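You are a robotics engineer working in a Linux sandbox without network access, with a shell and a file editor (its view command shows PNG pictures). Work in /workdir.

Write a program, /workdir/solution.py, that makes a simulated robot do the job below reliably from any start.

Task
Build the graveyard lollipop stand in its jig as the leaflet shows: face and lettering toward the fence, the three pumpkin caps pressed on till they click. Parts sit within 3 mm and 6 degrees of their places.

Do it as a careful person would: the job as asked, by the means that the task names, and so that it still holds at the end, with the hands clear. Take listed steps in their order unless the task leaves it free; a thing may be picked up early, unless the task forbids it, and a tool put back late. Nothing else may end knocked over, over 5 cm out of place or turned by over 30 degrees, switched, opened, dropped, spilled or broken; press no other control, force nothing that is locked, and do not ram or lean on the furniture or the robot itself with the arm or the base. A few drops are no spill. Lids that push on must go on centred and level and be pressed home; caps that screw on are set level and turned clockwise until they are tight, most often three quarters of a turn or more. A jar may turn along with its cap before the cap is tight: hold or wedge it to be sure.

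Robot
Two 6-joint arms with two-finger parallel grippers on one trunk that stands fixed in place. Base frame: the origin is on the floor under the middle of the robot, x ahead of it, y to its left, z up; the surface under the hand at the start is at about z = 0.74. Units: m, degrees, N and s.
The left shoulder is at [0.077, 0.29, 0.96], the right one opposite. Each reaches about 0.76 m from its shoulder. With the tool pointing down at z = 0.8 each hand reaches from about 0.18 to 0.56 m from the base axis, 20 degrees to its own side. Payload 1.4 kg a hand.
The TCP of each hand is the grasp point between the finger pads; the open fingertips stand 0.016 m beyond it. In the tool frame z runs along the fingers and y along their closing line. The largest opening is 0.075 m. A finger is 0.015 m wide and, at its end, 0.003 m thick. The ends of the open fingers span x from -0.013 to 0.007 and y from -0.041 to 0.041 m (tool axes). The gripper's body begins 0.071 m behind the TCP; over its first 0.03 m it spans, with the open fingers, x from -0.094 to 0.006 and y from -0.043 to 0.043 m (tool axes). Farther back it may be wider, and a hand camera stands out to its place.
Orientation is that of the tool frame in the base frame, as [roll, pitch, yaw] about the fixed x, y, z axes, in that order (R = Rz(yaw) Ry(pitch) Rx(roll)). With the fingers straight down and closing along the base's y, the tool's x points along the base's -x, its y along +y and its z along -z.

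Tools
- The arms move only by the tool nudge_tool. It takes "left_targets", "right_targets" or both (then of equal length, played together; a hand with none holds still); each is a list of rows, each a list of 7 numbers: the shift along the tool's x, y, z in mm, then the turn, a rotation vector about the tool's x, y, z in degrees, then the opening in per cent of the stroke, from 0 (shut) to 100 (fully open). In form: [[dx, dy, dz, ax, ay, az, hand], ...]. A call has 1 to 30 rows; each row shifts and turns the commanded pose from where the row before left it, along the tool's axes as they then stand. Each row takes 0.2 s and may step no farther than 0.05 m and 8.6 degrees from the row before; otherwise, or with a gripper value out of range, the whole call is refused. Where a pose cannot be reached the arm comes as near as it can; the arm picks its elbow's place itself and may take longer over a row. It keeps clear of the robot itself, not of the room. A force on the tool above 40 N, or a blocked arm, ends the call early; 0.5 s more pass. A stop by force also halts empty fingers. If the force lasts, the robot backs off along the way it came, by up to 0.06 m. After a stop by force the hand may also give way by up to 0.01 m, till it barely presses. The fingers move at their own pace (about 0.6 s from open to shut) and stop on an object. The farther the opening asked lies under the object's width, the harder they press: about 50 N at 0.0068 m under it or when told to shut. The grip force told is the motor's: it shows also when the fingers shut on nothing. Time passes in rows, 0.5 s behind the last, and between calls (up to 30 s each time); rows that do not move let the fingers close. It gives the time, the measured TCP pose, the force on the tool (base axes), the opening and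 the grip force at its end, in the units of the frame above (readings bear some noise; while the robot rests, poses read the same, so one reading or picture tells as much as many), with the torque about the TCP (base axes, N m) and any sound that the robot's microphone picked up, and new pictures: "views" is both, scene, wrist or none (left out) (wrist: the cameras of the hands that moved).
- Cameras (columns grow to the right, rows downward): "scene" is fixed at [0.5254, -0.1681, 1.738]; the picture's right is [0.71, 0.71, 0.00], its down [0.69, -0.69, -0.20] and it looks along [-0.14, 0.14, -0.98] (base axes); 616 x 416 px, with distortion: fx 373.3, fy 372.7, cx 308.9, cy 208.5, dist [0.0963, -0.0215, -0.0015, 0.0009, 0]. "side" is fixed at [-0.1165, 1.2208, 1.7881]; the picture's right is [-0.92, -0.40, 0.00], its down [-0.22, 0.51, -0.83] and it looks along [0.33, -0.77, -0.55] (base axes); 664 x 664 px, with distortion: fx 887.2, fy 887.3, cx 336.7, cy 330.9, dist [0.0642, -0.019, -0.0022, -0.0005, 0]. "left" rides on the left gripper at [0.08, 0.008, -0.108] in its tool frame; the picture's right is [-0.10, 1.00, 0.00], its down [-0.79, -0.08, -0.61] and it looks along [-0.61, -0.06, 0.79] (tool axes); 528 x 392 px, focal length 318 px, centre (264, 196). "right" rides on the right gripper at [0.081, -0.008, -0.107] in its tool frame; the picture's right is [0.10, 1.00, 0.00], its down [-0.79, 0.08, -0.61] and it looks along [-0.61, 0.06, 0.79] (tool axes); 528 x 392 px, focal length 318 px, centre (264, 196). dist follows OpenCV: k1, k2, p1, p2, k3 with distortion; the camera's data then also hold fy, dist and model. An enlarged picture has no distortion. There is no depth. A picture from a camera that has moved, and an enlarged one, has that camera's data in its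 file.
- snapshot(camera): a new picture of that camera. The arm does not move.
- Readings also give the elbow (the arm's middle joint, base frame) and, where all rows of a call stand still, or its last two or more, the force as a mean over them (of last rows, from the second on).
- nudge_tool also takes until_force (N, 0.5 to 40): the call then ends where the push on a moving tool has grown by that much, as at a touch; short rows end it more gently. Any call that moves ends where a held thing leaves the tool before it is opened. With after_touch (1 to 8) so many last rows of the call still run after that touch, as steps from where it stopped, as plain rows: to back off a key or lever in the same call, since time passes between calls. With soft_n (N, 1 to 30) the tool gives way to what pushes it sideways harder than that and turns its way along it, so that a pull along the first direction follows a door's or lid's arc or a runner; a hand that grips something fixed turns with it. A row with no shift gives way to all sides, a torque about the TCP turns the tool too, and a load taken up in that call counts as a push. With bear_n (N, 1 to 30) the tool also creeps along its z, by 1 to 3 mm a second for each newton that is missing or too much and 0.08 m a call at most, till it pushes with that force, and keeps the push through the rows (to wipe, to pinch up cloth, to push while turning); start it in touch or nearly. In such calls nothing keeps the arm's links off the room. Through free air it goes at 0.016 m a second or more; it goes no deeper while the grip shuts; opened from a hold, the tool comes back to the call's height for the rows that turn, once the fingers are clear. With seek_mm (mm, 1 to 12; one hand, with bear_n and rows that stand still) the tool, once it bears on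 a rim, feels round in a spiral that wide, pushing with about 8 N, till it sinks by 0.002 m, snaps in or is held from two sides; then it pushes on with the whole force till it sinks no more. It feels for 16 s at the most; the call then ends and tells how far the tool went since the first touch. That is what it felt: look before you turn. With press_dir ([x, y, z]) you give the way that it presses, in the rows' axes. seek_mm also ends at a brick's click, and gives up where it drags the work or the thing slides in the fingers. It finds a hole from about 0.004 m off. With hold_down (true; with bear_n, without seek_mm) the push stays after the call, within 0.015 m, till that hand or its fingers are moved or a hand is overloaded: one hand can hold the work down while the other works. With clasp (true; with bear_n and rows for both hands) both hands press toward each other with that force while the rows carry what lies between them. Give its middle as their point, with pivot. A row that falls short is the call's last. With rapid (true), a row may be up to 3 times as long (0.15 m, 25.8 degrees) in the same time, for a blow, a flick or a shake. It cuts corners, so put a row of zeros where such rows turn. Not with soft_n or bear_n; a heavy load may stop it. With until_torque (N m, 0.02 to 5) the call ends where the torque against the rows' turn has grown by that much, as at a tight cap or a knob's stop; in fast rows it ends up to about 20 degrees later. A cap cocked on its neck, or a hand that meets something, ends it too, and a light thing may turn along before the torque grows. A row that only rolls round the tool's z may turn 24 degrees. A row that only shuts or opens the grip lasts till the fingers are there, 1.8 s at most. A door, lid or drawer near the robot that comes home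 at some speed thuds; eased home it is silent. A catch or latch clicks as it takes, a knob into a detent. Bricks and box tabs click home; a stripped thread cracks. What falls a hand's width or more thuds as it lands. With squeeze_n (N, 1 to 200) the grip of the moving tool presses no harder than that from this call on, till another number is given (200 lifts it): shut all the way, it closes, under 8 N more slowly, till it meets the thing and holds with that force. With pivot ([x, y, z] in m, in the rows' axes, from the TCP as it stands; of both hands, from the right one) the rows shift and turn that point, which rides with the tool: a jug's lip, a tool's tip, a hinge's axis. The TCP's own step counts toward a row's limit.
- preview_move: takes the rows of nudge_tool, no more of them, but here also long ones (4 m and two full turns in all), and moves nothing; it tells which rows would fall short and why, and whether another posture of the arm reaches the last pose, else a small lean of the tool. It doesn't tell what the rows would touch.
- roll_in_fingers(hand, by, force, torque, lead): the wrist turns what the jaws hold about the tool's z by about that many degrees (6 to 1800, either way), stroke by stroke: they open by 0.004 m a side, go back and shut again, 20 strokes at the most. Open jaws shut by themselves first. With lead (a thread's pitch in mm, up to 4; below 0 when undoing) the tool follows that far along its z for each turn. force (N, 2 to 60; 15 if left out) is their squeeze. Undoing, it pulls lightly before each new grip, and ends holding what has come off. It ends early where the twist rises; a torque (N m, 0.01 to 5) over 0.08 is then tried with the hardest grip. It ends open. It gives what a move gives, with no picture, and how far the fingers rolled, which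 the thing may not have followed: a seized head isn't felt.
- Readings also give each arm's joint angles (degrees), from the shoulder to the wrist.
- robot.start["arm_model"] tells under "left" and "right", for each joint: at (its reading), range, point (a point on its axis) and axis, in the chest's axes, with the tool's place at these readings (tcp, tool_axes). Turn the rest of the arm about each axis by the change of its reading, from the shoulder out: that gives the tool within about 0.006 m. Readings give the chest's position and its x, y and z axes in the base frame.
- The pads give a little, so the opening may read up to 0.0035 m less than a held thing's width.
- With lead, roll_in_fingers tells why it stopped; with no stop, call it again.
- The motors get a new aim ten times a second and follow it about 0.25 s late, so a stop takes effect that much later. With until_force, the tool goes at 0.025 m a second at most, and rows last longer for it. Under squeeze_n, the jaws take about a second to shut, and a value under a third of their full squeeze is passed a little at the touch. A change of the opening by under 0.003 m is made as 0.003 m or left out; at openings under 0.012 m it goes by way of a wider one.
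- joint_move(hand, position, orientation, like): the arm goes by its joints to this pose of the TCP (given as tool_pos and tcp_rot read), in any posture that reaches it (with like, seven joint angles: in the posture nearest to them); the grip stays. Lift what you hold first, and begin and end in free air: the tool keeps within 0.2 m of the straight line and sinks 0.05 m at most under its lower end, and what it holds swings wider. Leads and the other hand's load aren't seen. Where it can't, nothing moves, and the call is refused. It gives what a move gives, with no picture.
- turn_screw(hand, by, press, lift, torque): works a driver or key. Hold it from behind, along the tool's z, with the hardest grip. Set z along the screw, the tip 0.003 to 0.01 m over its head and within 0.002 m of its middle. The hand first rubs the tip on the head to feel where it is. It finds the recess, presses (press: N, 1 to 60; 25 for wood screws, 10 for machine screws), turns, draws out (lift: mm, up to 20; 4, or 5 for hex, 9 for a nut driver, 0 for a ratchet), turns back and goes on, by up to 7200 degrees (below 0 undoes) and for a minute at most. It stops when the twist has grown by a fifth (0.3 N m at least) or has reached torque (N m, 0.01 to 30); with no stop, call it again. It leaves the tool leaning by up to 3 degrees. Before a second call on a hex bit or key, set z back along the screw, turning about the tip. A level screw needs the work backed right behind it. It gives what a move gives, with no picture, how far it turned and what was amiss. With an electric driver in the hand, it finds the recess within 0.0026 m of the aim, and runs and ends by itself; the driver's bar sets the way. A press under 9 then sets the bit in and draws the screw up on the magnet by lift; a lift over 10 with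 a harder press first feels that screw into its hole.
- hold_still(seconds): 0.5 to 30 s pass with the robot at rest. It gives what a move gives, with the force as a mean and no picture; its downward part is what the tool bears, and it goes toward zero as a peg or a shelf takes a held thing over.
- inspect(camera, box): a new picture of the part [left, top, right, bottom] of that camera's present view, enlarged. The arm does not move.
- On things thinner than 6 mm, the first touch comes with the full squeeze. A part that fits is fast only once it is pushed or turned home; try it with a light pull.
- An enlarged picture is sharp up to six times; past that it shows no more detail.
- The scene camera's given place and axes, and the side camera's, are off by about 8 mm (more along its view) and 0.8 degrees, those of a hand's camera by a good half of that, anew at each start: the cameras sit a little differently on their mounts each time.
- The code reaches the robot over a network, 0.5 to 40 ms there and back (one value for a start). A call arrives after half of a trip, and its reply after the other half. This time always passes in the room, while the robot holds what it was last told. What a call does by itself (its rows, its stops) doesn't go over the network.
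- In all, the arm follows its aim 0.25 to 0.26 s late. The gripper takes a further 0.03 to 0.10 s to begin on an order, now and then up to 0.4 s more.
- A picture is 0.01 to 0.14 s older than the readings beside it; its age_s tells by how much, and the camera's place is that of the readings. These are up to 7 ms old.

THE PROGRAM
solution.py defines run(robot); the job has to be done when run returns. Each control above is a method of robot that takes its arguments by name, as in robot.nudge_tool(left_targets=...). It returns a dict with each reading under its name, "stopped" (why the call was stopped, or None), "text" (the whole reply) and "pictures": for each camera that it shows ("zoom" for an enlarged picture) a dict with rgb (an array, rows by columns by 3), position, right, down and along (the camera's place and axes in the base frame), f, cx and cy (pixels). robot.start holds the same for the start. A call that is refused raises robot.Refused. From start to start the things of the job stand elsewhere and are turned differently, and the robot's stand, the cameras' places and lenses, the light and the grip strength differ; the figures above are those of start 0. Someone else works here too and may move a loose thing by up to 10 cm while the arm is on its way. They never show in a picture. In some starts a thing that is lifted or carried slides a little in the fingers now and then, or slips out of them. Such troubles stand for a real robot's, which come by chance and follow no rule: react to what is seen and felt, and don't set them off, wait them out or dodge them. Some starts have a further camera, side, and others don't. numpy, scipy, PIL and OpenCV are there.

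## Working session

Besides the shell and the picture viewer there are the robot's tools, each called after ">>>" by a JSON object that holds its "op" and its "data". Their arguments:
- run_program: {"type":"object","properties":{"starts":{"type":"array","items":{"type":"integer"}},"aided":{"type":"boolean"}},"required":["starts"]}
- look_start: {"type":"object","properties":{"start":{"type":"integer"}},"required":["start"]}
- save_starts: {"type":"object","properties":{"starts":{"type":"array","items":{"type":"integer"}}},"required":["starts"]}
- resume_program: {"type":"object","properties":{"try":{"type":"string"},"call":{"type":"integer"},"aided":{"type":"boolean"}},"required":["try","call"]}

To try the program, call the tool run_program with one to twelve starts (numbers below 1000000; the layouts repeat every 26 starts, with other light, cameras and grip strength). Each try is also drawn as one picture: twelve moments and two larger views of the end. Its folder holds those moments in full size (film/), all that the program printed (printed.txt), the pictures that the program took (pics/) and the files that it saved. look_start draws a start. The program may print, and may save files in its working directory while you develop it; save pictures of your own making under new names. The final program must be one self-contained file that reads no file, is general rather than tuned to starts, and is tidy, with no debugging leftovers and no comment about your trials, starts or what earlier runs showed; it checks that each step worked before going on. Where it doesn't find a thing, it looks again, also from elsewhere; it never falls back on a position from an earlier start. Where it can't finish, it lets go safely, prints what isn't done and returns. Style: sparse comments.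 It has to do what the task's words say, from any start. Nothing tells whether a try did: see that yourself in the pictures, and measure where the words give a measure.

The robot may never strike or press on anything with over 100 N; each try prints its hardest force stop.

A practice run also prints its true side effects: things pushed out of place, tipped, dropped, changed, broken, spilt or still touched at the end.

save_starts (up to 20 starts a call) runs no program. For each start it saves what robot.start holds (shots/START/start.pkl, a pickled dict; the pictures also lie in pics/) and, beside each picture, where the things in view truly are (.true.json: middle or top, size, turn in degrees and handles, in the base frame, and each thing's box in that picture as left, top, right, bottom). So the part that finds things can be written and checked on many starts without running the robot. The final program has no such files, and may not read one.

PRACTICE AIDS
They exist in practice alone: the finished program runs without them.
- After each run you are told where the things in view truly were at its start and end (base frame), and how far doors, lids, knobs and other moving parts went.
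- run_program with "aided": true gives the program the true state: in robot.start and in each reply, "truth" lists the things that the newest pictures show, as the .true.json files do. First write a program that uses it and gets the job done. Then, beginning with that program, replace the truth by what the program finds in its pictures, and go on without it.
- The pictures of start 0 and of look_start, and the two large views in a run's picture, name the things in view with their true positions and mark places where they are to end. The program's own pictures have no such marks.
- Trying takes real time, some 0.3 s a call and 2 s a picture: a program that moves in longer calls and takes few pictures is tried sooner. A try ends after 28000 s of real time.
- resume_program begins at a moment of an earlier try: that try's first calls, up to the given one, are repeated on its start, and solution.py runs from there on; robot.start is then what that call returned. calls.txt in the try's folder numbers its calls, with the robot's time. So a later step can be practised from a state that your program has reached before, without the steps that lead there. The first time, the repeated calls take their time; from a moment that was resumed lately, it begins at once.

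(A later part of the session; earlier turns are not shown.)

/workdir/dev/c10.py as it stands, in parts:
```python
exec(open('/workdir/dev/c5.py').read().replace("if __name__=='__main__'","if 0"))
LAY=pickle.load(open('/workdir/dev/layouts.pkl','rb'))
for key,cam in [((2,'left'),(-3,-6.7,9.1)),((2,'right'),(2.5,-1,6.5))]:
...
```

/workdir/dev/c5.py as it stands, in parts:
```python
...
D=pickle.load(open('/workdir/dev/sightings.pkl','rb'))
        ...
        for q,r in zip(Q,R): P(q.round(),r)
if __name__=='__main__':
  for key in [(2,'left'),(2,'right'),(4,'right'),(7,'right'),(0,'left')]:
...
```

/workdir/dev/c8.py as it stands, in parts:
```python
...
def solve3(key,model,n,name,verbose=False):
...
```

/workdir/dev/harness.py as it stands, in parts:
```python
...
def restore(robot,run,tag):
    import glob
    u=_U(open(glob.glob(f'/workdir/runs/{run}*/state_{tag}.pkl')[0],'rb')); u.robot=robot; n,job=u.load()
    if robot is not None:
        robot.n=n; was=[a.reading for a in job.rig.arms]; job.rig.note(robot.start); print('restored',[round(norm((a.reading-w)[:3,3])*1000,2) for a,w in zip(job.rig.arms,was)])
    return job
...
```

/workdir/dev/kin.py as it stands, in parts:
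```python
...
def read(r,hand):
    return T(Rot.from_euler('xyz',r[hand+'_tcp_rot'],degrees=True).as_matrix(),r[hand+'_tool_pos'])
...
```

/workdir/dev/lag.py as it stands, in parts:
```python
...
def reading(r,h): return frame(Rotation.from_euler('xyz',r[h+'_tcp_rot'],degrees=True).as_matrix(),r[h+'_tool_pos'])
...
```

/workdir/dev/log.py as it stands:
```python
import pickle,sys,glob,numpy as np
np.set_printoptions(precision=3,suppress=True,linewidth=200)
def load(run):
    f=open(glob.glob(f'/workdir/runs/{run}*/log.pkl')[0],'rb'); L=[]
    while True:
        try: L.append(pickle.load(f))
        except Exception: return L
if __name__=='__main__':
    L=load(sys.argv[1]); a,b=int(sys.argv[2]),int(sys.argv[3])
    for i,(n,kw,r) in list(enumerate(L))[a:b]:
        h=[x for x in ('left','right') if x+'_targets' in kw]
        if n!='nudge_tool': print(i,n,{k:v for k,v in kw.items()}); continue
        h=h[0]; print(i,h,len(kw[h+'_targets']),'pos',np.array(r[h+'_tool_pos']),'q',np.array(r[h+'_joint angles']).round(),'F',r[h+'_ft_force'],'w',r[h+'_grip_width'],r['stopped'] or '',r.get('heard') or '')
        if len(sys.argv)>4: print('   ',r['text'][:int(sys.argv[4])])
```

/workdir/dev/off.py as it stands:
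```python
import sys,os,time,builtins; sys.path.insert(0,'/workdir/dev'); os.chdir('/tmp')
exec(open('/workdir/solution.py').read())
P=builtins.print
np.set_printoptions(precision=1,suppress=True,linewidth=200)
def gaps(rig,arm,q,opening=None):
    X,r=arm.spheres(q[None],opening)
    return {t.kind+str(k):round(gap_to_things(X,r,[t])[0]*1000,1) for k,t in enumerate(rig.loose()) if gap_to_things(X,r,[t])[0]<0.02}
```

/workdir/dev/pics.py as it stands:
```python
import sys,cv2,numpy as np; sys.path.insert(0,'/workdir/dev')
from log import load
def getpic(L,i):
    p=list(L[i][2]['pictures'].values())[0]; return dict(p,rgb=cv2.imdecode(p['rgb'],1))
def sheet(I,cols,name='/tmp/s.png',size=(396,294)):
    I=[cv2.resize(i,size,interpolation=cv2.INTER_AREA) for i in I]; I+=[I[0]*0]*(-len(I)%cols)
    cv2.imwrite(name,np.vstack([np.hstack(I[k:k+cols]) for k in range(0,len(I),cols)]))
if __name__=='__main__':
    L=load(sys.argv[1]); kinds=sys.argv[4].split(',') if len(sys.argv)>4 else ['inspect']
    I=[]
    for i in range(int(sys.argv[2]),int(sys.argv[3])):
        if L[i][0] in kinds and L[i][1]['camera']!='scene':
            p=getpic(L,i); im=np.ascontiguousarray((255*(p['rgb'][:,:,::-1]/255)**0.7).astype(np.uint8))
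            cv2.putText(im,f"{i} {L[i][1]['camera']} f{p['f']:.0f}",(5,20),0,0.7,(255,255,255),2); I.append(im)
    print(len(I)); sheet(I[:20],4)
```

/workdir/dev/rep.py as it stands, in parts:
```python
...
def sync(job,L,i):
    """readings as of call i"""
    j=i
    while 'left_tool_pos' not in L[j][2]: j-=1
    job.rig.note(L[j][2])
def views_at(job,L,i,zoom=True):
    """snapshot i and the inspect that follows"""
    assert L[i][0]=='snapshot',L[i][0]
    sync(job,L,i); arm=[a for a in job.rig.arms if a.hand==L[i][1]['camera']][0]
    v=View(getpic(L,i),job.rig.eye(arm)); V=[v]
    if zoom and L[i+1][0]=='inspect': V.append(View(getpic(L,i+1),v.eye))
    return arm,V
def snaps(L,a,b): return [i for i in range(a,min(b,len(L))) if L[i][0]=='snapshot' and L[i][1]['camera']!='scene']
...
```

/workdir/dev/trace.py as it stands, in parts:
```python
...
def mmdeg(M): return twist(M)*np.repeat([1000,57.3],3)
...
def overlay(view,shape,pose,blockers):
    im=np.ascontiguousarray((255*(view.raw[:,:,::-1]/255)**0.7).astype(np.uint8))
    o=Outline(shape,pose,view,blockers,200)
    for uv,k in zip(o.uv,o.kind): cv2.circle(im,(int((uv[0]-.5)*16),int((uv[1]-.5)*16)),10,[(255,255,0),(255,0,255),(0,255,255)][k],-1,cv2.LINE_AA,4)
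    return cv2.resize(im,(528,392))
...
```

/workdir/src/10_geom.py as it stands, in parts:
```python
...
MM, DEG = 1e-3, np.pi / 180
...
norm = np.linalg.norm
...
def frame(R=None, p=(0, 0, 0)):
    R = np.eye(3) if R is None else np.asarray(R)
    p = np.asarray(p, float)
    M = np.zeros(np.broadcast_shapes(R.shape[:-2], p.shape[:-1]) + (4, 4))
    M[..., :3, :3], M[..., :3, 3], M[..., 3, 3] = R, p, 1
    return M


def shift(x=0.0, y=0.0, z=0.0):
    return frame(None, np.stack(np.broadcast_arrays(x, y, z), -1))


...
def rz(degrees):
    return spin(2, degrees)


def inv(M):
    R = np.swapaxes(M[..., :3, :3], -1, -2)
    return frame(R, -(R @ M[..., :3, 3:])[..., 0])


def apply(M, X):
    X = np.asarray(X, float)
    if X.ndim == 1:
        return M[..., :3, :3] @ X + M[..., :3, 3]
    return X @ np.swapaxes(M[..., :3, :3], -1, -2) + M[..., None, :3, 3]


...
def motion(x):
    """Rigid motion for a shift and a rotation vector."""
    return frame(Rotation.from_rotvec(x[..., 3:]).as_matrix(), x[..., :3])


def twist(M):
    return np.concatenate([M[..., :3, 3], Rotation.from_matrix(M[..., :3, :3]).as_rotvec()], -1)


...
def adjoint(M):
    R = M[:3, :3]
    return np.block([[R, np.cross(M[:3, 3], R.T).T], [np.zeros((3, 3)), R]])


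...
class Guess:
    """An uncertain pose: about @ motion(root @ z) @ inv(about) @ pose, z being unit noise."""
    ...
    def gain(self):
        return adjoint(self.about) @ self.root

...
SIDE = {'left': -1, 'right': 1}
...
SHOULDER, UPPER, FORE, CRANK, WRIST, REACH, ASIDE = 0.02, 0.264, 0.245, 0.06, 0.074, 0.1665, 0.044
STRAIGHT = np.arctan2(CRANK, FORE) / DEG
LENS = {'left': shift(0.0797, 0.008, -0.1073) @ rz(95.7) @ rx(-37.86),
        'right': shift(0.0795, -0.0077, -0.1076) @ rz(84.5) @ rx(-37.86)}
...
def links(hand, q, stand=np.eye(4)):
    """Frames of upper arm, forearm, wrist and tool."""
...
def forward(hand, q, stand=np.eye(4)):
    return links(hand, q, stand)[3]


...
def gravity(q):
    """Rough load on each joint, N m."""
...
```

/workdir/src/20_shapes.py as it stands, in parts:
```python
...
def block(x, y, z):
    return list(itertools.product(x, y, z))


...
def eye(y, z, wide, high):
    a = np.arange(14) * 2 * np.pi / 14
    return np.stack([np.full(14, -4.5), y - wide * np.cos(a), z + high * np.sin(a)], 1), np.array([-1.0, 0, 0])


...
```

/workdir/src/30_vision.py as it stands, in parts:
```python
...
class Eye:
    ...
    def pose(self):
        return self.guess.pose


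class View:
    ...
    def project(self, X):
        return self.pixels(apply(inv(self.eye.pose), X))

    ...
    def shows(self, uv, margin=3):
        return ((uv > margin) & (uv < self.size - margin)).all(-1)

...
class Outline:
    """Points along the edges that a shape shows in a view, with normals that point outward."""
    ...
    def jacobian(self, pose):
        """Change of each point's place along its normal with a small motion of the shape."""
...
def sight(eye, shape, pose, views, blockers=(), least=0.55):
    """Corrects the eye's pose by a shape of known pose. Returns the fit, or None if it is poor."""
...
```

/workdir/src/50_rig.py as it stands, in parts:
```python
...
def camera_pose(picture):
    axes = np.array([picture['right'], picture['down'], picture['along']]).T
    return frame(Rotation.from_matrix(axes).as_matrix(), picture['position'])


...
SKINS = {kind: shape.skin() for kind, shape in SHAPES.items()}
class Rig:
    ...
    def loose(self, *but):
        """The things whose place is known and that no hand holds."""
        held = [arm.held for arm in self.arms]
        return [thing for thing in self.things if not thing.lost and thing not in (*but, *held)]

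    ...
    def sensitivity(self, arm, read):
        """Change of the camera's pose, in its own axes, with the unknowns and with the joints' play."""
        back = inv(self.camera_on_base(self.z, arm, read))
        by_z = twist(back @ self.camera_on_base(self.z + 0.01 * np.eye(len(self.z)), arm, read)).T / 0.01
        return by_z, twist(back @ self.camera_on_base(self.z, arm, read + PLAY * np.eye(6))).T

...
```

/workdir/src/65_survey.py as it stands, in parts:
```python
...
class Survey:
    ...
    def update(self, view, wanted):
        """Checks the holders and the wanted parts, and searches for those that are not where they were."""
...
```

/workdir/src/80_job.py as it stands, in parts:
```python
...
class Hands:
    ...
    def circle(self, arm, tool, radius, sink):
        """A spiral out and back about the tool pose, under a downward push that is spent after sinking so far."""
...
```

```bash
cd /workdir && cat > dev/c11.py <<'EOF'
exec(open('/workdir/dev/c5.py').read().replace("if __name__=='__main__'","if 0"))
LAY=pickle.load(open('/workdir/dev/layouts.pkl','rb'))
for key in [(2,'left'),(2,'right'),(4,'right'),(0,'left')]:
    hand=key[1]; S=sorted(D[key]['S'],key=lambda s:s[0][2]); Q=np.array([s[0] for s in S]); B=np.array([s[1] for s in S]); G=gravity(Q)
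    sd=np.r_[[4]*6,np.array([0,.04,.12,.2,0,0]),[.5*DEG]*3,[.5*DEG]*3]
    def res(z):
        x=z*sd; T=forward(hand,Q+x[:6]+x[6:12]*G)@LENS[hand]@motion(np.r_[0,0,0,x[12:15]])
        return np.r_[twist(B@motion(np.r_[0,0,0,x[15:]])@T)[:,3:].ravel()/DEG/0.1,z]
    o=least_squares(res,np.zeros(len(sd))); x=o.x*sd; r=o.fun[:3*len(Q)].reshape(-1,3)*.1
    P(key,'rms',np.sqrt((r**2).sum(1).mean()).round(2),x[:6],x[7:10]*100,x[12:]/DEG)
    if key==(2,'left'):
        for q,e in zip(Q,r): P(q.round(),(e*100).round())
EOF
python3 dev/c11.py
```

```text
(2, 'left') rms 0.34 [ 0.   2.   2.   2.  -0.3  2.4] [  8.   -7.1 -11.7] [ 0.1 -0.1 -0.1  0.9 -0.6 -0. ]
[ 27.  61.  26.  73.  75. -62.] [ -1. -24.  55.]
[ 29.  61.  32.  68.  74. -42.] [  1. -26.  37.]
[ 29.  61.  33.  67.  74. -41.] [  6. -14.  28.]
[ 21.  61.  37.  66.  61. -55.] [  8. -19.  26.]
[ 21.  61.  38.  65.  61. -55.] [  4. -23.  26.]
[ 64.  58.  40.  72. 122.  80.] [-3. 49. -2.]
[ 64.  57.  40.  72. 122.  80.] [ 3. 46. -6.]
[ 28.  58.  41.  61.  72. -33.] [ -1. -20.  17.]
[ 15.  62.  41.  64.  52. -61.] [  5. -23.  15.]
[ 15.  61.  42.  64.  52. -61.] [ -0. -19.  15.]
[ 57.  59.  44.  62. 125.  15.] [28. 15. -6.]
[ 51.  53.  48.  57. 105.  93.] [-18.  39. -17.]
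[  23.   56.   50.   47.   61. -111.] [ -3. -24.  18.]
[ 61.  48.  63.  53. 128.  32.] [ 14.  11. -11.]
[29. 43. 71. 39. 64. 48.] [  4.  19. -29.]
[29. 43. 71. 39. 65. 48.] [  8.  21. -29.]
[ 54.  40.  74.  38. 108.  97.] [-15.  25. -25.]
[  14.   44.   77.   31.   55. -100.] [-11.  -7. -19.]
[  14.   44.   78.   31.   55. -100.] [-14.  -8. -22.]
[ 44.  28. 102.   7.  91.  96.] [ -2.  -1. -30.]
[ 33.  22. 112.   6.  74.  36.] [ -2.  -7. -14.]
[ 33.  21. 112.   6.  74.  36.] [  3.  -7. -18.]
[ 41.  27. 114. -12.  98. -88.] [-9. -6. -0.]
[ 41.  26. 114. -12.  98. -88.] [ -6.   3. -10.]
(2, 'right') rms 0.19 [-0.3  1.2  1.2  1.2 -1.6 -2.7] [ 7.6  0.2 35.3] [-0.2 -0.2 -0.2 -0.5 -0.4 -0. ]
(4, 'right') rms 0.3 [ 0.2  1.   1.   1.   1.9 -2.1] [ 10.6 -26.7  38.6] [ 0.2 -0.1 -0.1  0.   0.1  0. ]
(0, 'left') rms 0.16 [ 0.2 -0.1 -0.1 -0.1  1.3 -3.6] [ 6.9 16.2 36.3] [ 0.1  0.   0.1  0.2 -0.3 -0. ]
```

```bash
cd /workdir && cat > dev/c12.py <<'EOF'
exec(open('/workdir/dev/c8.py').read().replace("if __name__=='__main__'","if 0",2).replace('''.replace("if 0","if 0")''','''.replace("if __name__=='__main__'","if 0")'''))
_J={}
def Js(hand,Q):
    k=(hand,Q.tobytes())
    if k not in _J: _J[k]=np.array([jacobian(hand,q) for q in Q])
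    return _J[k]
def mD(hand,Q,q,x):
    J=Js(hand,Q)[:,:3]; N=np.eye(6)-np.linalg.pinv(J)@J
    return forward(hand,q+N@(3*x))
def mE(hand,Q,q,x):
    J=Js(hand,Q)[:,:3]; Wt=np.diag(np.exp(x[6:12])); N=np.eye(6)-Wt@np.linalg.pinv(J@Wt)@J
    return forward(hand,q+N@(3*x[:6]))
if __name__=='__main__':
  for key in [(2,'left'),(2,'right'),(4,'right'),(7,'right'),(0,'left')]:
    solve3(key,mD,6,'D'); solve3(key,mE,12,'E')
EOF
python3 dev/c12.py
```

```text
(2, 'left') D cost 628 rms 3.4 0.35 off [-0.5  0.  -3.   8.3  1.5  3.1] sag [ 5. -1. 59.] cam [-4.4 -5.6  7.6] X [-1.  -1.4 -1.5 -2.9 -1.7 -1.7]
(2, 'left') E cost 511 rms 3.5 0.39 off [-0.6  0.8 -3.6  8.4  1.1  3.6] sag [ 6.  4. 65.] cam [-4.5 -4.7  7.5] X [-0.5 -0.5  0.9 -1.2 -1.4 -2.6 -2.6 -3.8 -5.6  2.6  3.6  5.8]
(2, 'right') D cost 316 rms 2.2 0.22 off [-0.6  3.1 -1.9  4.6 -1.4 -2.3] sag [-6. -5. 80.] cam [ 1.9 -2.7  9.2] X [-0.1 -0.5  2.2 -2.4  0.  -1. ]
(2, 'right') E cost 308 rms 2.2 0.21 off [-0.5  2.9 -1.8  4.8 -1.2 -1.8] sag [-6. -8. 76.] cam [ 1.7 -2.6  8.9] X [-0.  -1.   0.  -2.9 -0.2 -1.4  0.7 -0.9  1.1 -1.1  2.4 -2.1]
(4, 'right') D cost 280 rms 2.1 0.29 off [-0.9  2.1 -0.4  3.3  1.5 -2.3] sag [ -2. -21.  76.] cam [-2.6 -5.7  5.7] X [-1.1 -1.6  2.1 -2.1  0.5 -0.2]
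(4, 'right') E cost 269 rms 2.2 0.28 off [-0.9  1.9 -0.1  3.3  1.4 -1.8] sag [ -3. -22.  62.] cam [-2.9 -5.8  5.5] X [-1.4 -1.7  0.4 -3.1  0.5 -0.7 -1.1  2.4  4.3 -1.7 -3.2 -0.6]
(7, 'right') D cost 39 rms 1.1 0.16 off [-1.1  0.3 -0.4  1.9 -1.9  4.1] sag [ 2.  2. 21.] cam [-1.2  2.5 -0.8] X [-0.2 -0.3 -1.1 -0.3 -0.  -0.3]
(7, 'right') E cost 37 rms 1.0 0.15 off [-1.1  0.7 -0.6  1.9 -1.9  2.9] sag [ 2.  5. 27.] cam [-0.6  2.8 -0.7] X [ 0.1 -0.1 -0.3 -0.1 -0.8  0.9  0.4 -2.6  1.1 -2.4  4.  -0.5]
(0, 'left') D cost 34 rms 1.1 0.17 off [-0.4 -0.2 -0.1  1.6  1.3 -3.5] sag [ 4.  0. 23.] cam [-3.  -3.3 -0.1] X [-0.7 -0.7 -0.3 -0.1  0.1 -0. ]
(0, 'left') E cost 33 rms 1.1 0.17 off [-0.4 -0.4 -0.1  1.6  1.2 -3.3] sag [ 5. -0. 22.] cam [-2.9 -3.4 -0.1] X [-0.6 -0.7 -0.4  0.   0.  -0.3 -0.4  0.2  0.1 -0.2 -0.7  1. ]
```

```bash
cd /workdir && cat > dev/c13.py <<'EOF'
exec(open('/workdir/dev/rep.py').read())
import pickle
run=sys.argv[1]; L=load(run); job=restore(None,run,'w'); rig=job.rig; out={'left':[],'right':[]}
t=time.time()
for i in snaps(L,0,len(L)):
    arm,V=views_at(job,L,i,False); v=V[0]
    if any(norm(arm.read-s[0])<3 for s in out[arm.hand]): continue
    if v.shows(v.project(apply(rig.base.pose,SKINS['base']))).mean()<0.6: continue
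    root=v.eye.guess.root; v.eye.guess.root=np.linalg.cholesky(root@root.T+np.diag([5*MM]*3+[1.2*DEG]*3)**2)
    f=sight(v.eye,rig.base.shape,rig.base.pose,[v],least=0.55)
    if f and f.points>250:
        eye=v.eye
        A=np.c_[adjoint(inv(eye.pose))@eye.guess.gain(),rig.sensitivity(arm,arm.read)[1]]
        wh=np.linalg.inv(np.linalg.cholesky(A@A.T+np.diag([0.2*MM]*3+[0.03*DEG]*3)**2))
        out[arm.hand].append((arm.read,inv(eye.pose)@rig.base.pose,wh,i,f.support,arm.force))
pickle.dump({(int(run.split('start')[1]),h):{'base':rig.base.pose,'S':S} for h,S in out.items()},open(f'/workdir/dev/sight_{run}.pkl','wb'))
P(run,{h:len(S) for h,S in out.items()},time.time()-t)
EOF
(python3 dev/c13.py 030_start2 & python3 dev/c13.py 030_start4; wait)
```

```text
030_start2 {'left': 31, 'right': 29} 35.356483936309814
030_start4 {'left': 27, 'right': 23} 47.25160026550293
```

```bash
cd /workdir && cat > dev/c14.py <<'EOF'
exec(open('/workdir/dev/c5.py').read().replace("if __name__=='__main__'","if 0"))
LAY=pickle.load(open('/workdir/dev/layouts.pkl','rb'))
D=pickle.load(open('/workdir/dev/sight_030_start2.pkl','rb'))
for key,cam in [((2,'left'),(-3,-6.7,9.1))]:
    base=shift(*LAY[key[0]]['base'][:2,3],0.766); hand=key[1]
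    for read,back,wh,i,sup,F in sorted(D[key]['S'],key=lambda s:s[0][2]):
        T=base@inv(back)@inv(LENS[hand]@shift(*np.array(cam)*MM)); R=forward(hand,read)
        w=twist(frame((T@inv(R))[:3,:3]))[3:]/DEG; Z=rz(-SIDE[hand]*read[0])[:3,:3]
        wr=[-ASIDE,0,-REACH]
        P(f'{i:4d} {sup:.2f}',read.round(),'p',read[1:4].sum().round(),'dp arm',Z@(T-R)[:3,3]*1000,'wrist',Z@(apply(T,wr)-apply(R,wr))*1000,'rot',Z@w)
EOF
python3 dev/c14.py
```

```text
  31 0.99 [ 29.  61.  33.  67.  74. -41.] p 161.0 dp arm [-21.7  11.7  -8.5] wrist [-0.8 11.1 -6.9] rot [-0.   7.2  2.4]
  25 0.99 [ 21.  61.  37.  66.  61. -55.] p 164.0 dp arm [-19.9  12.4  -7.8] wrist [ 0.1 11.4 -6.3] rot [0.2 7.7 2.3]
  11 0.95 [ 64.  58.  40.  72. 122.  80.] p 170.0 dp arm [-16.   17.8  -9.7] wrist [ 1.3 16.7 -8.6] rot [0.3 5.6 1.5]
  34 0.99 [ 28.  58.  41.  61.  72. -33.] p 160.0 dp arm [-19.2  12.6  -7.8] wrist [ 1.2 11.9 -6.2] rot [0.1 7.3 2.3]
  28 1.00 [ 15.  61.  42.  64.  52. -61.] p 167.0 dp arm [-17.2  12.5  -6.8] wrist [ 1.7 11.  -5.6] rot [0.5 7.8 2. ]
 667 0.91 [11. 54. 45. 58. 52. -7.] p 157.0 dp arm [-13.6  10.9  -8.2] wrist [ 2.4 10.6 -7.5] rot [0.  7.8 2. ]
  37 0.99 [ 51.  53.  48.  57. 105.  93.] p 157.0 dp arm [-12.5  17.  -15.2] wrist [ 4.3 15.6 -8.9] rot [-0.1  6.   1.7]
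 958 0.89 [ 27.  58.  50.  29.  57. -39.] p 137.0 dp arm [-14.1  15.2 -20.3] wrist [  3.4  13.7 -10.6] rot [-0.4  7.9  1.8]
 799 0.80 [ 24.  56.  51.  37.  59. -48.] p 143.0 dp arm [-14.9  14.2 -17.4] wrist [ 3.2 12.7 -9.2] rot [-0.3  7.7  2. ]
 848 0.91 [ 25.  54.  53.  32.  65. -32.] p 139.0 dp arm [-13.9  12.9 -18.2] wrist [ 4.3 12.1 -9.6] rot [-0.5  7.5  1.7]
  40 0.95 [ 61.  48.  63.  53. 128.  32.] p 165.0 dp arm [-14.3  17.1  -7.6] wrist [ 2.1 16.8 -8.6] rot [0.2 5.4 1.5]
  14 0.95 [29. 43. 71. 39. 64. 48.] p 153.0 dp arm [ -5.1  14.4 -10.9] wrist [ 9.1 13.6 -7.3] rot [-0.   7.2  1.6]
1285 0.59 [17. 42. 76. 34. 53.  1.] p 152.0 dp arm [-4.5 11.7 -8.8] wrist [10.2 11.2 -6.8] rot [0.  7.4 1.8]
   7 0.99 [  14.   44.   78.   31.   55. -100.] p 153.0 dp arm [ -4.8  10.9 -15. ] wrist [11.5  8.1 -5.8] rot [0.2 7.2 1.9]
 759 0.84 [ 12.  33.  81.  32.  55. -77.] p 146.0 dp arm [ -4.2   9.5 -16.3] wrist [12.   7.4 -7. ] rot [-0.   7.2  1.7]
 890 0.89 [ 31.  32.  89.  10.  82. -24.] p 132.0 dp arm [ -6.9  14.  -20. ] wrist [10.2 13.5 -9.6] rot [-0.7  6.7  1.4]
 179 0.92 [ 45.  43.  92. -10.  97.  75.] p 125.0 dp arm [ -6.5  16.7 -26.7] wrist [  5.7  16.2 -13. ] rot [-1.   6.3  1.1]
 488 0.87 [  18.   34.   92.   13.   55. -106.] p 139.0 dp arm [ -1.2  11.5 -22.3] wrist [12.3  9.4 -9.2] rot [-0.4  7.1  1.6]
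 553 0.88 [ 26.  30.  97.   7.  75. -84.] p 133.0 dp arm [ -3.4  13.7 -22.3] wrist [11.5 11.8 -8.8] rot [-0.6  6.7  1.6]
  43 0.99 [ 44.  28. 102.   7.  91.  96.] p 138.0 dp arm [ -6.8  16.6 -21.1] wrist [ 6.3 15.2 -9.4] rot [-0.6  6.4  1.5]
 420 0.93 [  9.  27. 107.  -0.  49. -97.] p 134.0 dp arm [  1.7   9.8 -20.9] wrist [14.2  7.7 -7.3] rot [-0.3  7.4  1.4]
1149 0.73 [ 13.  30. 109.  -2.  48. -67.] p 138.0 dp arm [ -1.   11.1 -18.1] wrist [13.4  9.3 -7.7] rot [-0.1  7.4  1.5]
  22 0.93 [ 33.  22. 112.   6.  74.  36.] p 139.0 dp arm [ -6.3  15.4 -15.4] wrist [ 8.8 14.7 -8. ] rot [-0.5  6.9  1.7]
  18 0.99 [ 41.  26. 114. -12.  98. -88.] p 128.0 dp arm [ -5.4  16.  -23.5] wrist [  7.5  14.4 -10.2] rot [-0.8  6.1  1.4]
1076 0.83 [ 35.  27. 117. -25.  83. -86.] p 119.0 dp arm [ -2.   16.2 -27.6] wrist [  9.4  14.4 -10.8] rot [-1.   6.6  1.4]
1220 0.70 [ 33.  18. 118. -10.  76. -59.] p 127.0 dp arm [ -5.4  15.5 -24. ] wrist [  9.4  13.8 -10.5] rot [-0.8  6.7  1.7]
2228 0.56 [ 25.  12. 126. -11.  58. -82.] p 127.0 dp arm [ -1.   12.3 -24.1] wrist [11.2  9.2 -9.2] rot [-0.4  7.1  1.8]
1613 0.56 [ 49.  14. 129. -19. 107.  80.] p 124.0 dp arm [ -4.   14.8 -25.3] wrist [  8.2  12.5 -10.7] rot [-1.   6.3  1.8]
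 287 0.91 [ 20.  28. 137. -53.  29.  23.] p 112.0 dp arm [  7.2  13.9 -16.9] wrist [ 13.8  13.7 -11.8] rot [-0.3  7.9  0.9]
 304 0.93 [  3.  11. 156. -72.  22.  90.] p 95.0 dp arm [ 18.8   6.  -14.5] wrist [ 18.4   5.9 -13.2] rot [-0.5  7.8  0.3]
 274 1.00 [ 32.   1. 162. -65.  81.  76.] p 98.0 dp arm [  7.2  12.8 -29.6] wrist [ 11.2  11.9 -13.7] rot [-1.5  6.6  0.7]
```

```bash
cd /workdir && cat > dev/c15.py <<'EOF'
exec(open('/workdir/dev/rep.py').read())
import pickle
L=load('030_start2'); job=restore(None,'030_start2','w'); rig=job.rig
D=pickle.load(open('/workdir/dev/sight_030_start2.pkl','rb'))
for s in D[2,'left']['S'][:14]:
    i=s[3]; sync(job,L,i); arm=rig.arms[0]; r=L[i-1][2]; p=getpic(L,i)
    P(i,arm.read,(np.delete(r['left_joint angles'],2)-arm.read),mmdeg(inv(arm.reading@LENS['left'])@camera_pose(p)),np.array(r['left_elbow'])*1000-links('left',arm.read)[1][:3,3]*1000,r['chest position'],r['left_ft_torque'])
EOF
python3 dev/c15.py
```

```text
7 [ 14.178  43.662  78.143  30.992  55.249 -99.54 ] [ 0.022  0.038  0.057 -0.192  0.051  0.14 ] [-0.26  -0.058 -0.32   0.167  0.168 -0.104] [-0.106 -0.357  0.116] [-0.0001, 0.0001, 0.9601] [-0.05, -0.02, 0.03]
11 [ 64.409  57.919  39.754  72.101 121.727  80.163] [-0.009 -0.019  0.046 -0.101 -0.027 -0.063] [ 0.037  0.195 -0.156  0.145  0.065 -0.101] [-0.161 -0.32  -0.115] [-0.0001, 0.0001, 0.9601] [-0.01, 0.03, 0.04]
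14 [28.988 43.184 70.832 38.578 64.083 48.042] [ 0.012  0.016 -0.032  0.022  0.017  0.058] [ 0.03   0.2   -0.298  0.145  0.14  -0.146] [ 0.572  0.248 -0.498] [-0.0001, 0.0001, 0.9601] [0.01, 0.01, 0.0]
18 [ 40.986  26.306 113.724 -11.967  98.01  -87.941] [ 0.014 -0.006 -0.024  0.067 -0.01  -0.059] [-0.463  0.154 -0.54   0.152  0.026 -0.126] [-0.413 -0.25   0.339] [-0.0001, 0.0001, 0.9601] [0.0, -0.01, -0.04]
22 [ 32.645  21.504 111.616   5.69   73.761  35.588] [-0.045 -0.004 -0.016  0.01  -0.061  0.012] [ 0.212  0.162 -0.398  0.133  0.099 -0.154] [-0.425  0.091  0.476] [-0.0001, 0.0001, 0.9601] [-0.01, 0.01, 0.01]
25 [ 21.274  61.401  37.228  65.565  60.814 -54.584] [ 0.026  0.099 -0.028  0.035 -0.014 -0.016] [ 0.246 -0.448 -0.434  0.056  0.053 -0.119] [ 0.368  0.255 -0.172] [-0.0001, 0.0001, 0.9601] [-0.04, 0.0, -0.03]
28 [ 15.371  61.042  41.918  64.069  52.062 -61.349] [ 0.029  0.058 -0.218  0.131  0.038 -0.051] [ 0.139 -0.151 -0.875  0.116  0.089 -0.143] [-0.016 -0.371 -0.921] [-0.0001, 0.0001, 0.9601] [0.06, 0.0, 0.0]
31 [ 28.972  60.756  33.422  66.904  74.238 -41.483] [ 0.028  0.044 -0.122 -0.004 -0.038 -0.017] [ 0.235 -0.2   -0.258  0.063  0.074 -0.118] [0.078 0.168 0.028] [-0.0001, 0.0001, 0.9601] [0.01, 0.02, 0.01]
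34 [ 28.377  57.605  40.922  61.478  71.851 -32.993] [ 0.023  0.095 -0.222  0.122 -0.051 -0.007] [-0.079  0.252 -0.447  0.095  0.066 -0.163] [ 0.274 -0.551 -0.441] [-0.0001, 0.0001, 0.9601] [0.0, 0.01, -0.03]
37 [ 51.087  52.586  47.789  56.703 104.545  92.898] [ 0.013  0.014  0.111 -0.103 -0.045  0.002] [ 0.092  0.035  0.188  0.14   0.072 -0.13 ] [-0.276 -0.381 -0.398] [-0.0001, 0.0001, 0.9601] [0.0, 0.01, 0.0]
40 [ 61.342  48.284  63.23   53.351 128.297  31.595] [-0.042  0.116 -0.13   0.149  0.003  0.005] [-0.568 -0.127 -0.289  0.193  0.131 -0.096] [ 0.001 -0.527 -0.776] [-0.0001, 0.0001, 0.9601] [0.01, -0.01, 0.0]
43 [ 43.806  28.059 102.309   7.478  91.484  95.811] [-0.006  0.041 -0.109  0.022  0.016 -0.011] [-0.003  0.476 -0.208  0.114  0.089 -0.101] [-0.152 -0.397  0.229] [-0.0001, 0.0001, 0.9601] [-0.01, 0.01, 0.01]
179 [ 44.618  43.186  91.979 -10.174  96.592  75.247] [-0.018  0.014  0.021 -0.126  0.008  0.053] [ 0.558  0.249 -0.175  0.099  0.077 -0.171] [ 0.361  0.048 -0.493] [-0.0001, 0.0001, 0.9601] [0.04, -0.02, 0.02]
274 [ 32.442   1.025 162.066 -64.78   81.207  76.494] [-0.042  0.175 -0.066 -0.02  -0.007  0.006] [ 0.299  0.289  0.069  0.058  0.097 -0.108] [ 0.036 -0.738  0.242] [-0.0001, 0.0001, 0.9601] [0.02, -0.05, 0.03]
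```

```bash
cd /workdir && cat > dev/c16.py <<'EOF'
exec(open('/workdir/dev/c5.py').read().replace("if __name__=='__main__'","if 0"))
D0=D; D={}
for r in ('030_start2','030_start4'): D.update(pickle.load(open(f'/workdir/dev/sight_{r}.pkl','rb')))
def lin(key):
    hand=key[1]; S=[s[:3] for s in D[key]['S']]; S+=[s for s in D0[key]['S'] if all(norm(s[0]-t[0])>4 for t in S)]
    Q=np.array([s[0] for s in S]); B=np.array([s[1] for s in S]); W=np.array([s[2] for s in S]); G=gravity(Q)
    sd=np.r_[[5]*6,np.array([0,.04,.12,.2,0,0]),[8*MM]*3,[.5*DEG]*3,[15*MM]*3,[.7*DEG]*3]
    def tool(z): x=z*sd; return forward(hand,Q+x[:6]+x[6:12]*G)
    def res(z,E=np.eye(4)):
        x=z*sd; r=twist(B@inv(D[key]['base']@motion(x[18:24]))@tool(z)@E@LENS[hand]@motion(x[12:18]))
        return np.r_[(W@r[...,None]).ravel(),z]
    o=least_squares(res,np.zeros(len(sd))); n=len(Q)
    K=np.stack([(res(o.x,motion(1e-4*e))-o.fun)[:6*n].reshape(n,6)/1e-4 for e in np.eye(6)],2) # whitened per tool twist
    return hand,Q,o,K,tool(o.x),sd
def feats(Q):
    r=Q*DEG; p=r[:,1:4].sum(1); e=r[:,1]+r[:,2]-STRAIGHT*DEG; F={'1':1+0*p}
    for nm,a in [*((f'q{j+1}',r[:,j]) for j in range(6)),('p',p),('e',e)]:
        F['s'+nm]=np.sin(a); F['c'+nm]=np.cos(a); F['s2'+nm]=np.sin(2*a); F['c2'+nm]=np.cos(2*a)
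    F['sing']=0.3/np.sin(r[:,2]-STRAIGHT*DEG)
    return F
if __name__=='__main__':
  for key in [(2,'left'),(2,'right'),(4,'right'),(4,'left')]:
    hand,Q,o,K,T,sd=lin(key); n=len(Q); P(key,n,'cost',round(2*o.cost),(o.x*sd)[:6])
    J=np.array([jacobian(hand,q) for q in Q]); Rt=T[:,:3,:3].transpose(0,2,1); dirs={}
    for j in range(6): dirs[f'j{j+1}']=np.c_[(Rt@J[:,:3,j,None])[...,0],(Rt@J[:,3:,j,None])[...,0]]*3*DEG
    for nm,R in (('t',np.tile(np.eye(3),(n,1,1))),('w',Rt),('a',Rt@rz(SIDE[hand]*Q[:,0])[:,:3,:3])):
        for k in range(3):
            dirs[f'{nm}{"xyz"[k]}']=np.c_[R[:,:,k]*0.02,np.zeros((n,3))]; dirs[f'{nm}R{"xyz"[k]}']=np.c_[np.zeros((n,3)),R[:,:,k]*3*DEG]
    C={f'{d}*{f}':(K@(v*x[:,None])[...,None]).ravel() for d,v in dirs.items() for f,x in feats(Q).items()}
    A=o.jac; b=-o.fun; names=[]
    for it in range(7):
        Qm,_=np.linalg.qr(A); rb=b-Qm@(Qm.T@b); sc={}
        for nm,c in C.items():
            c=np.r_[c,np.zeros(len(b)-len(c))]; c=c-Qm@(Qm.T@c); sc[nm]=(c@rb)**2/(c@c+1)
        top=sorted(sc,key=lambda k:-sc[k])[:4]; nm=top[0]; names.append(nm)
        c=np.r_[C[nm],np.zeros(len(b)-6*n)]; A=np.block([[A,c[:,None]],[np.zeros((1,A.shape[1])),np.ones((1,1))]]); b=np.r_[b,0]
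        x=np.linalg.lstsq(A,b,rcond=None)[0]; P('  ',[(t,round(sc[t])) for t in top],'->',round(norm(A@x-b)**2))
    P('  ',((o.x+x[:24])*sd)[:6],dict(zip(names,x[24:].round(2))))
EOF
python3 dev/c16.py
```

```text
(2, 'left') 35 cost 1081 [-0.7 -0.3 -1.1  8.3  0.1  1.6]
   [('ty*s2e', 354), ('ty*c2q3', 333), ('ty*sing', 332), ('ty*cq2', 331)] -> 727
   [('ay*cq6', 184), ('ax*c2q3', 156), ('j4*cq2', 141), ('wx*c2q3', 139)] -> 543
   [('wx*c2q3', 131), ('ax*c2q3', 123), ('wx*sq3', 122), ('j4*cq2', 119)] -> 412
   [('j4*cq2', 64), ('j4*c2q2', 56), ('wRz*s2q5', 53), ('aRz*s2q5', 53)] -> 348
   [('j6*sing', 47), ('wRz*sq1', 45), ('aRz*sq1', 45), ('wRz*s2q5', 44)] -> 301
   [('wRz*sq1', 48), ('aRz*sq1', 48), ('wRz*s2q5', 41), ('aRz*s2q5', 41)] -> 253
   [('ay*c2q3', 32), ('ay*c2q4', 26), ('ay*sing', 25), ('j1*c2q3', 25)] -> 221
   [-0.7  1.3 -1.7  7.4  0.3  1.6] {'ty*s2e': np.float64(-0.23), 'ay*cq6': np.float64(0.19), 'wx*c2q3': np.float64(-0.17), 'j4*cq2': np.float64(-0.65), 'j6*sing': np.float64(0.28), 'wRz*sq1': np.float64(-0.3), 'ay*c2q3': np.float64(0.09)}
(2, 'right') 32 cost 999 [-0.3  2.  -1.8  4.9 -1.3 -2.8]
   [('ax*sing', 310), ('wx*sing', 285), ('wx*sq3', 244), ('wx*c2q3', 218)] -> 689
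   [('j2*s2e', 80), ('j2*s2q6', 76), ('wz*s2e', 73), ('az*s2e', 73)] -> 609
   [('j2*cq2', 112), ('j2*c2q2', 95), ('wz*cq2', 85), ('az*cq2', 85)] -> 496
   [('ty*c2q3', 46), ('ty*cq2', 45), ('ty*sq3', 45), ('ty*sing', 42)] -> 450
   [('ty*c2q1', 44), ('ty*cq1', 42), ('wz*c2q5', 39), ('az*c2q5', 39)] -> 406
   [('j2*sq5', 27), ('j2*c2q5', 27), ('j2*sing', 24), ('tRy*cq2', 24)] -> 379
   [('j2*s2p', 37), ('tRy*cq2', 28), ('j2*sp', 28), ('j2*cq4', 27)] -> 341
   [-0.3  1.1 -1.1  4.4 -1.5 -2.7] {'ax*sing': np.float64(-0.78), 'j2*s2e': np.float64(0.43), 'j2*cq2': np.float64(0.57), 'ty*c2q3': np.float64(0.11), 'ty*c2q1': np.float64(-0.15), 'j2*sq5': np.float64(-0.73), 'j2*s2p': np.float64(-0.29)}
(4, 'right') 23 cost 3492 [-0.8  3.9 -2.5  3.3  1.7 -2.2]
   [('wRy*c2p', 917), ('wRy*sq4', 903), ('wRy*c2e', 851), ('wRy*c2q1', 837)] -> 2574
   [('wRy*sq1', 589), ('wRy*c2q1', 588), ('tRy*c2q1', 538), ('wRy*s2q1', 430)] -> 1985
   [('tRy*s2q6', 324), ('tRy*c2q1', 271), ('wRy*s2q1', 218), ('wRy*c2q1', 191)] -> 1661
   [('wx*sq3', 151), ('wx*sing', 146), ('wx*c2q3', 136), ('tRy*c2q1', 135)] -> 1510
   [('tRy*c2q1', 164), ('wz*c2q4', 146), ('az*c2q4', 146), ('aRy*s2e', 122)] -> 1346
   [('wz*c2q4', 120), ('az*c2q4', 120), ('tRy*s2q5', 101), ('wRy*c2q6', 97)] -> 1226
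   [('wRy*c2q6', 109), ('tRx*s2q2', 102), ('wRy*cq6', 100), ('j3*s2q1', 97)] -> 1117
   [-1.1  3.5 -1.6  2.7  1.3 -2.8] {'wRy*c2p': np.float64(0.77), 'wRy*sq1': np.float64(-1.65), 'tRy*s2q6': np.float64(0.37), 'wx*sq3': np.float64(1.01), 'tRy*c2q1': np.float64(0.88), 'wz*c2q4': np.float64(0.27), 'wRy*c2q6': np.float64(-0.24)}
(4, 'left') 28 cost 52 [ 1.   0.   0.3 -1.8  0.3 -0.4]
   [('j5*s2q5', 12), ('j5*cq5', 8), ('j5*c2q1', 8), ('j5*cq1', 8)] -> 40
   [('ay*cq6', 5), ('j1*cq6', 5), ('ay*c2q6', 4), ('tx*se', 4)] -> 34
   [('tx*se', 3), ('tx*sq5', 3), ('tx*c2e', 3), ('tx*s2q1', 2)] -> 31
   [('j1*se', 2), ('j1*c2e', 2), ('j1*s2q4', 2), ('wRx*c2q1', 2)] -> 29
   [('aRx*c2q1', 2), ('wRx*c2q1', 2), ('tx*sq6', 2), ('ay*c2q6', 2)] -> 27
   [('ay*c2q6', 2), ('wRx*c2q5', 2), ('aRx*c2q5', 1), ('wRx*s2p', 1)] -> 26
   [('aRx*s2p', 1), ('wRx*c2q5', 1), ('aRx*c2q5', 1), ('wRx*s2p', 1)] -> 24
   [ 1.2 -0.3  0.3 -1.8  0.2 -0.5] {'j5*s2q5': np.float64(0.07), 'ay*cq6': np.float64(0.01), 'tx*se': np.float64(-0.14), 'j1*se': np.float64(-0.06), 'aRx*c2q1': np.float64(-0.17), 'ay*c2q6': np.float64(0.03), 'aRx*s2p': np.float64(-0.05)}
```

```bash
cd /workdir && cat > dev/c17.py <<'EOF'
exec(open('/workdir/dev/c16.py').read().replace("if __name__=='__main__':\n  for key in [(2,'left'),(2,'right'),(4,'right'),(4,'left')]","if 0:\n  for key in []"))
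LAY=pickle.load(open('/workdir/dev/layouts.pkl','rb'))
for key,cam in [((4,'right'),(-2.4,-4.8,4.1)),((4,'left'),(-1.9,4,0.8))]:
    base=shift(*LAY[key[0]]['base'][:2,3],0.766); hand=key[1]; P(key,base[:3,3]*1000,D[key]['base'][:3,3]*1000)
    for read,back,wh,i,sup,F in sorted(D[key]['S'],key=lambda s:s[0][2])[::1 if hand=='right' else 3]:
        T=base@inv(back)@inv(LENS[hand]@shift(*np.array(cam)*MM)); R=forward(hand,read)
        w=twist(frame((T@inv(R))[:3,:3]))[3:]/DEG; Z=rz(-SIDE[hand]*read[0])[:3,:3]; dp=Z@(T-R)[:3,3]*1000
        P(f'{i:4d} {sup:.2f}',read.round(),'p',read[1:4].sum().round(),'dp arm',dp.round(),round(norm(dp),1),'rot',(Z@w).round(1),round(norm(w),1))
EOF
python3 dev/c17.py
```

```text
(4, 'right') [601.6 -84.5 766. ] [599.2 -96.3 768. ]
  69 0.93 [ 13.  66.  25.  75.  75. -97.] p 167.0 dp arm [-7.  5. -8.] 11.8 rot [-2.3  2.7  2.4] 4.3
  72 1.00 [15. 61. 35. 74. 77.  3.] p 169.0 dp arm [-6. -1. -6.] 8.3 rot [-2.2  3.   2.2] 4.3
2999 0.57 [  1.  61.  39.  48.  63. -86.] p 149.0 dp arm [-2. -2. -6.] 6.5 rot [-3.2  2.5  0.4] 4.0
  75 0.94 [  13.   60.   40.   65.   73. -103.] p 165.0 dp arm [-1.  1. -7.] 7.0 rot [-2.4  2.4  1.7] 3.8
  58 1.00 [ 40.  56.  51.  66. 127.  -7.] p 173.0 dp arm [ 0. -5.  1.] 5.4 rot [-2.   4.4  1.4] 5.0
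  79 0.99 [ 42.  55.  54.  61. 120.  87.] p 169.0 dp arm [-3. -5. -6.] 8.2 rot [-1.9  4.2  1.5] 4.9
  50 0.99 [ 13.  42.  56.  70.  86. -48.] p 168.0 dp arm [ 0. -2. -3.] 3.2 rot [-2.3  2.7  1.7] 3.9
1736 0.57 [ 16.  54.  58.  55.  60. -70.] p 167.0 dp arm [ 0. -6. -7.] 8.7 rot [-2.5  1.4  1.6] 3.3
 925 0.98 [26. 49. 59. 39. 99. 98.] p 146.0 dp arm [ -2.  -1. -13.] 13.0 rot [-2.5  3.5  1.1] 4.4
 374 0.97 [-14.  40.  71.  42.  66. -45.] p 152.0 dp arm [-3.  2. -7.] 7.8 rot [-2.6  2.1  0.8] 3.4
  54 1.00 [ 36.  40.  73.  45. 108. 106.] p 158.0 dp arm [ -2.  -3. -10.] 10.7 rot [-2.3  3.7  1.4] 4.6
3062 0.58 [ 39.  32. 111.  -6. 120.  -6.] p 137.0 dp arm [-4. -5.  7.] 9.2 rot [-5.6  0.6  0. ] 5.6
3153 0.58 [ 39.  35. 111. -12. 121. -19.] p 134.0 dp arm [-6. -4.  8.] 11.0 rot [-5.9  0.1 -0. ] 5.9
  83 1.00 [ 35.  25. 113.   5. 119. -58.] p 143.0 dp arm [ 1. -5. -4.] 6.0 rot [-2.6  4.1  0.5] 4.9
  65 1.00 [ 20.  19. 115.   4.  80.  97.] p 139.0 dp arm [  1.  -1. -13.] 13.5 rot [-2.7  2.8  0.7] 3.9
1443 0.57 [ 15.  31. 118. -21. 100.  12.] p 128.0 dp arm [ -1.  -1. -11.] 10.8 rot [-2.7  3.8  0.1] 4.6
1452 0.55 [ 16.  33. 118. -23. 101.  13.] p 128.0 dp arm [ -1.  -2. -11.] 10.9 rot [-2.6  3.7  0.1] 4.6
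  61 1.00 [ 18.  15. 120.   2.  91. -73.] p 137.0 dp arm [ 2. -2. -9.] 9.2 rot [-3.   2.6  0.4] 4.0
  90 0.98 [ 22.  13. 121.   9.  93. -11.] p 143.0 dp arm [-1. -4. -7.] 8.3 rot [-2.8  3.2  0.8] 4.3
1423 0.62 [ 34.  14. 125.  16. 107.  64.] p 154.0 dp arm [-2. -4. -6.] 7.5 rot [-2.3  3.8  1.3] 4.6
1469 0.55 [ 18.  26. 127. -25. 104.  14.] p 128.0 dp arm [ -1.  -2. -10.] 10.6 rot [-2.7  3.8  0.1] 4.6
  87 0.99 [ 25.  12. 127.   0.  90.  40.] p 139.0 dp arm [ -1.  -4. -11.] 11.4 rot [-2.8  3.3  0.7] 4.3
1632 0.69 [ 28.  31. 130. -44.  99.   7.] p 117.0 dp arm [ -4.  -6. -15.] 16.8 rot [-4.6  0.3 -1. ] 4.7
(4, 'left') [601.6 -84.5 766. ] [599.2 -96.3 768. ]
  25 0.99 [ 51.  68.  27.  68. 115.  73.] p 163.0 dp arm [ 1. -2. -6.] 6.1 rot [ 0.8 -0.7 -0.6] 1.2
  39 1.00 [ 45.  61.  29.  68.  99. 100.] p 158.0 dp arm [ 2. -3. -4.] 5.6 rot [ 0.9 -1.  -0.6] 1.5
  14 1.00 [26. 63. 39. 58. 65. 52.] p 160.0 dp arm [-0. -1. -5.] 4.7 rot [ 0.7 -1.4 -0.5] 1.7
1092 0.92 [ 20.  46.  66.  32.  69. -17.] p 144.0 dp arm [-1. -0. -2.] 1.6 rot [ 1.2 -1.2 -0.4] 1.7
2593 0.63 [ 29.  40.  70.  40.  68. -90.] p 150.0 dp arm [-1. -1.  0.] 1.0 rot [ 1.4 -1.4 -0.1] 2.0
1710 0.56 [ 27.  35.  82.  29.  64. -82.] p 146.0 dp arm [-1.  0.  1.] 1.1 rot [ 1.5 -1.4 -0.1] 2.1
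1505 0.56 [ 32.  36.  92.  13.  76. -27.] p 142.0 dp arm [-1.  1. -1.] 1.6 rot [ 1.4 -1.1 -0.1] 1.7
2323 0.60 [  7.  28. 108.  38.  33.  84.] p 174.0 dp arm [-4. -2. -2.] 4.5 rot [ 0.3 -2.2 -0.3] 2.3
1284 0.66 [ 30.  49. 113. -47.  69. -95.] p 115.0 dp arm [-3. -0.  3.] 4.1 rot [ 1.4 -1.5  0.2] 2.0
```

```bash
cd /workdir && cat > dev/c18.py <<'EOF'
exec(open('/workdir/dev/rep.py').read())
import pickle
L=load('030_start2'); job=restore(None,'030_start2','w'); rig=job.rig
D=pickle.load(open('/workdir/dev/sight_030_start2.pkl','rb')); I=[]
for read,back,wh,i,sup,F in D[2,'left']['S']:
    if i in (31,25,14,7,11,43):
        arm,V=views_at(job,L,i,False); v=V[0]; v.eye.guess=Guess(rig.base.pose@inv(back))
        im=overlay(v,rig.base.shape,rig.base.pose,[])
        for t in rig.loose():
            if t.kind in ('tray','rack','rail'):
                for uv in Outline(t.shape,t.pose,v,[],100).uv: cv2.circle(im,(int(uv[0]),int(uv[1])),1,(0,0,255),-1)
        cv2.putText(im,str(i),(5,20),0,0.7,(255,255,255),2); I.append(im)
sheet(I,3,size=(528,392))
EOF
python3 dev/c18.py
```

```text
(no output)
```

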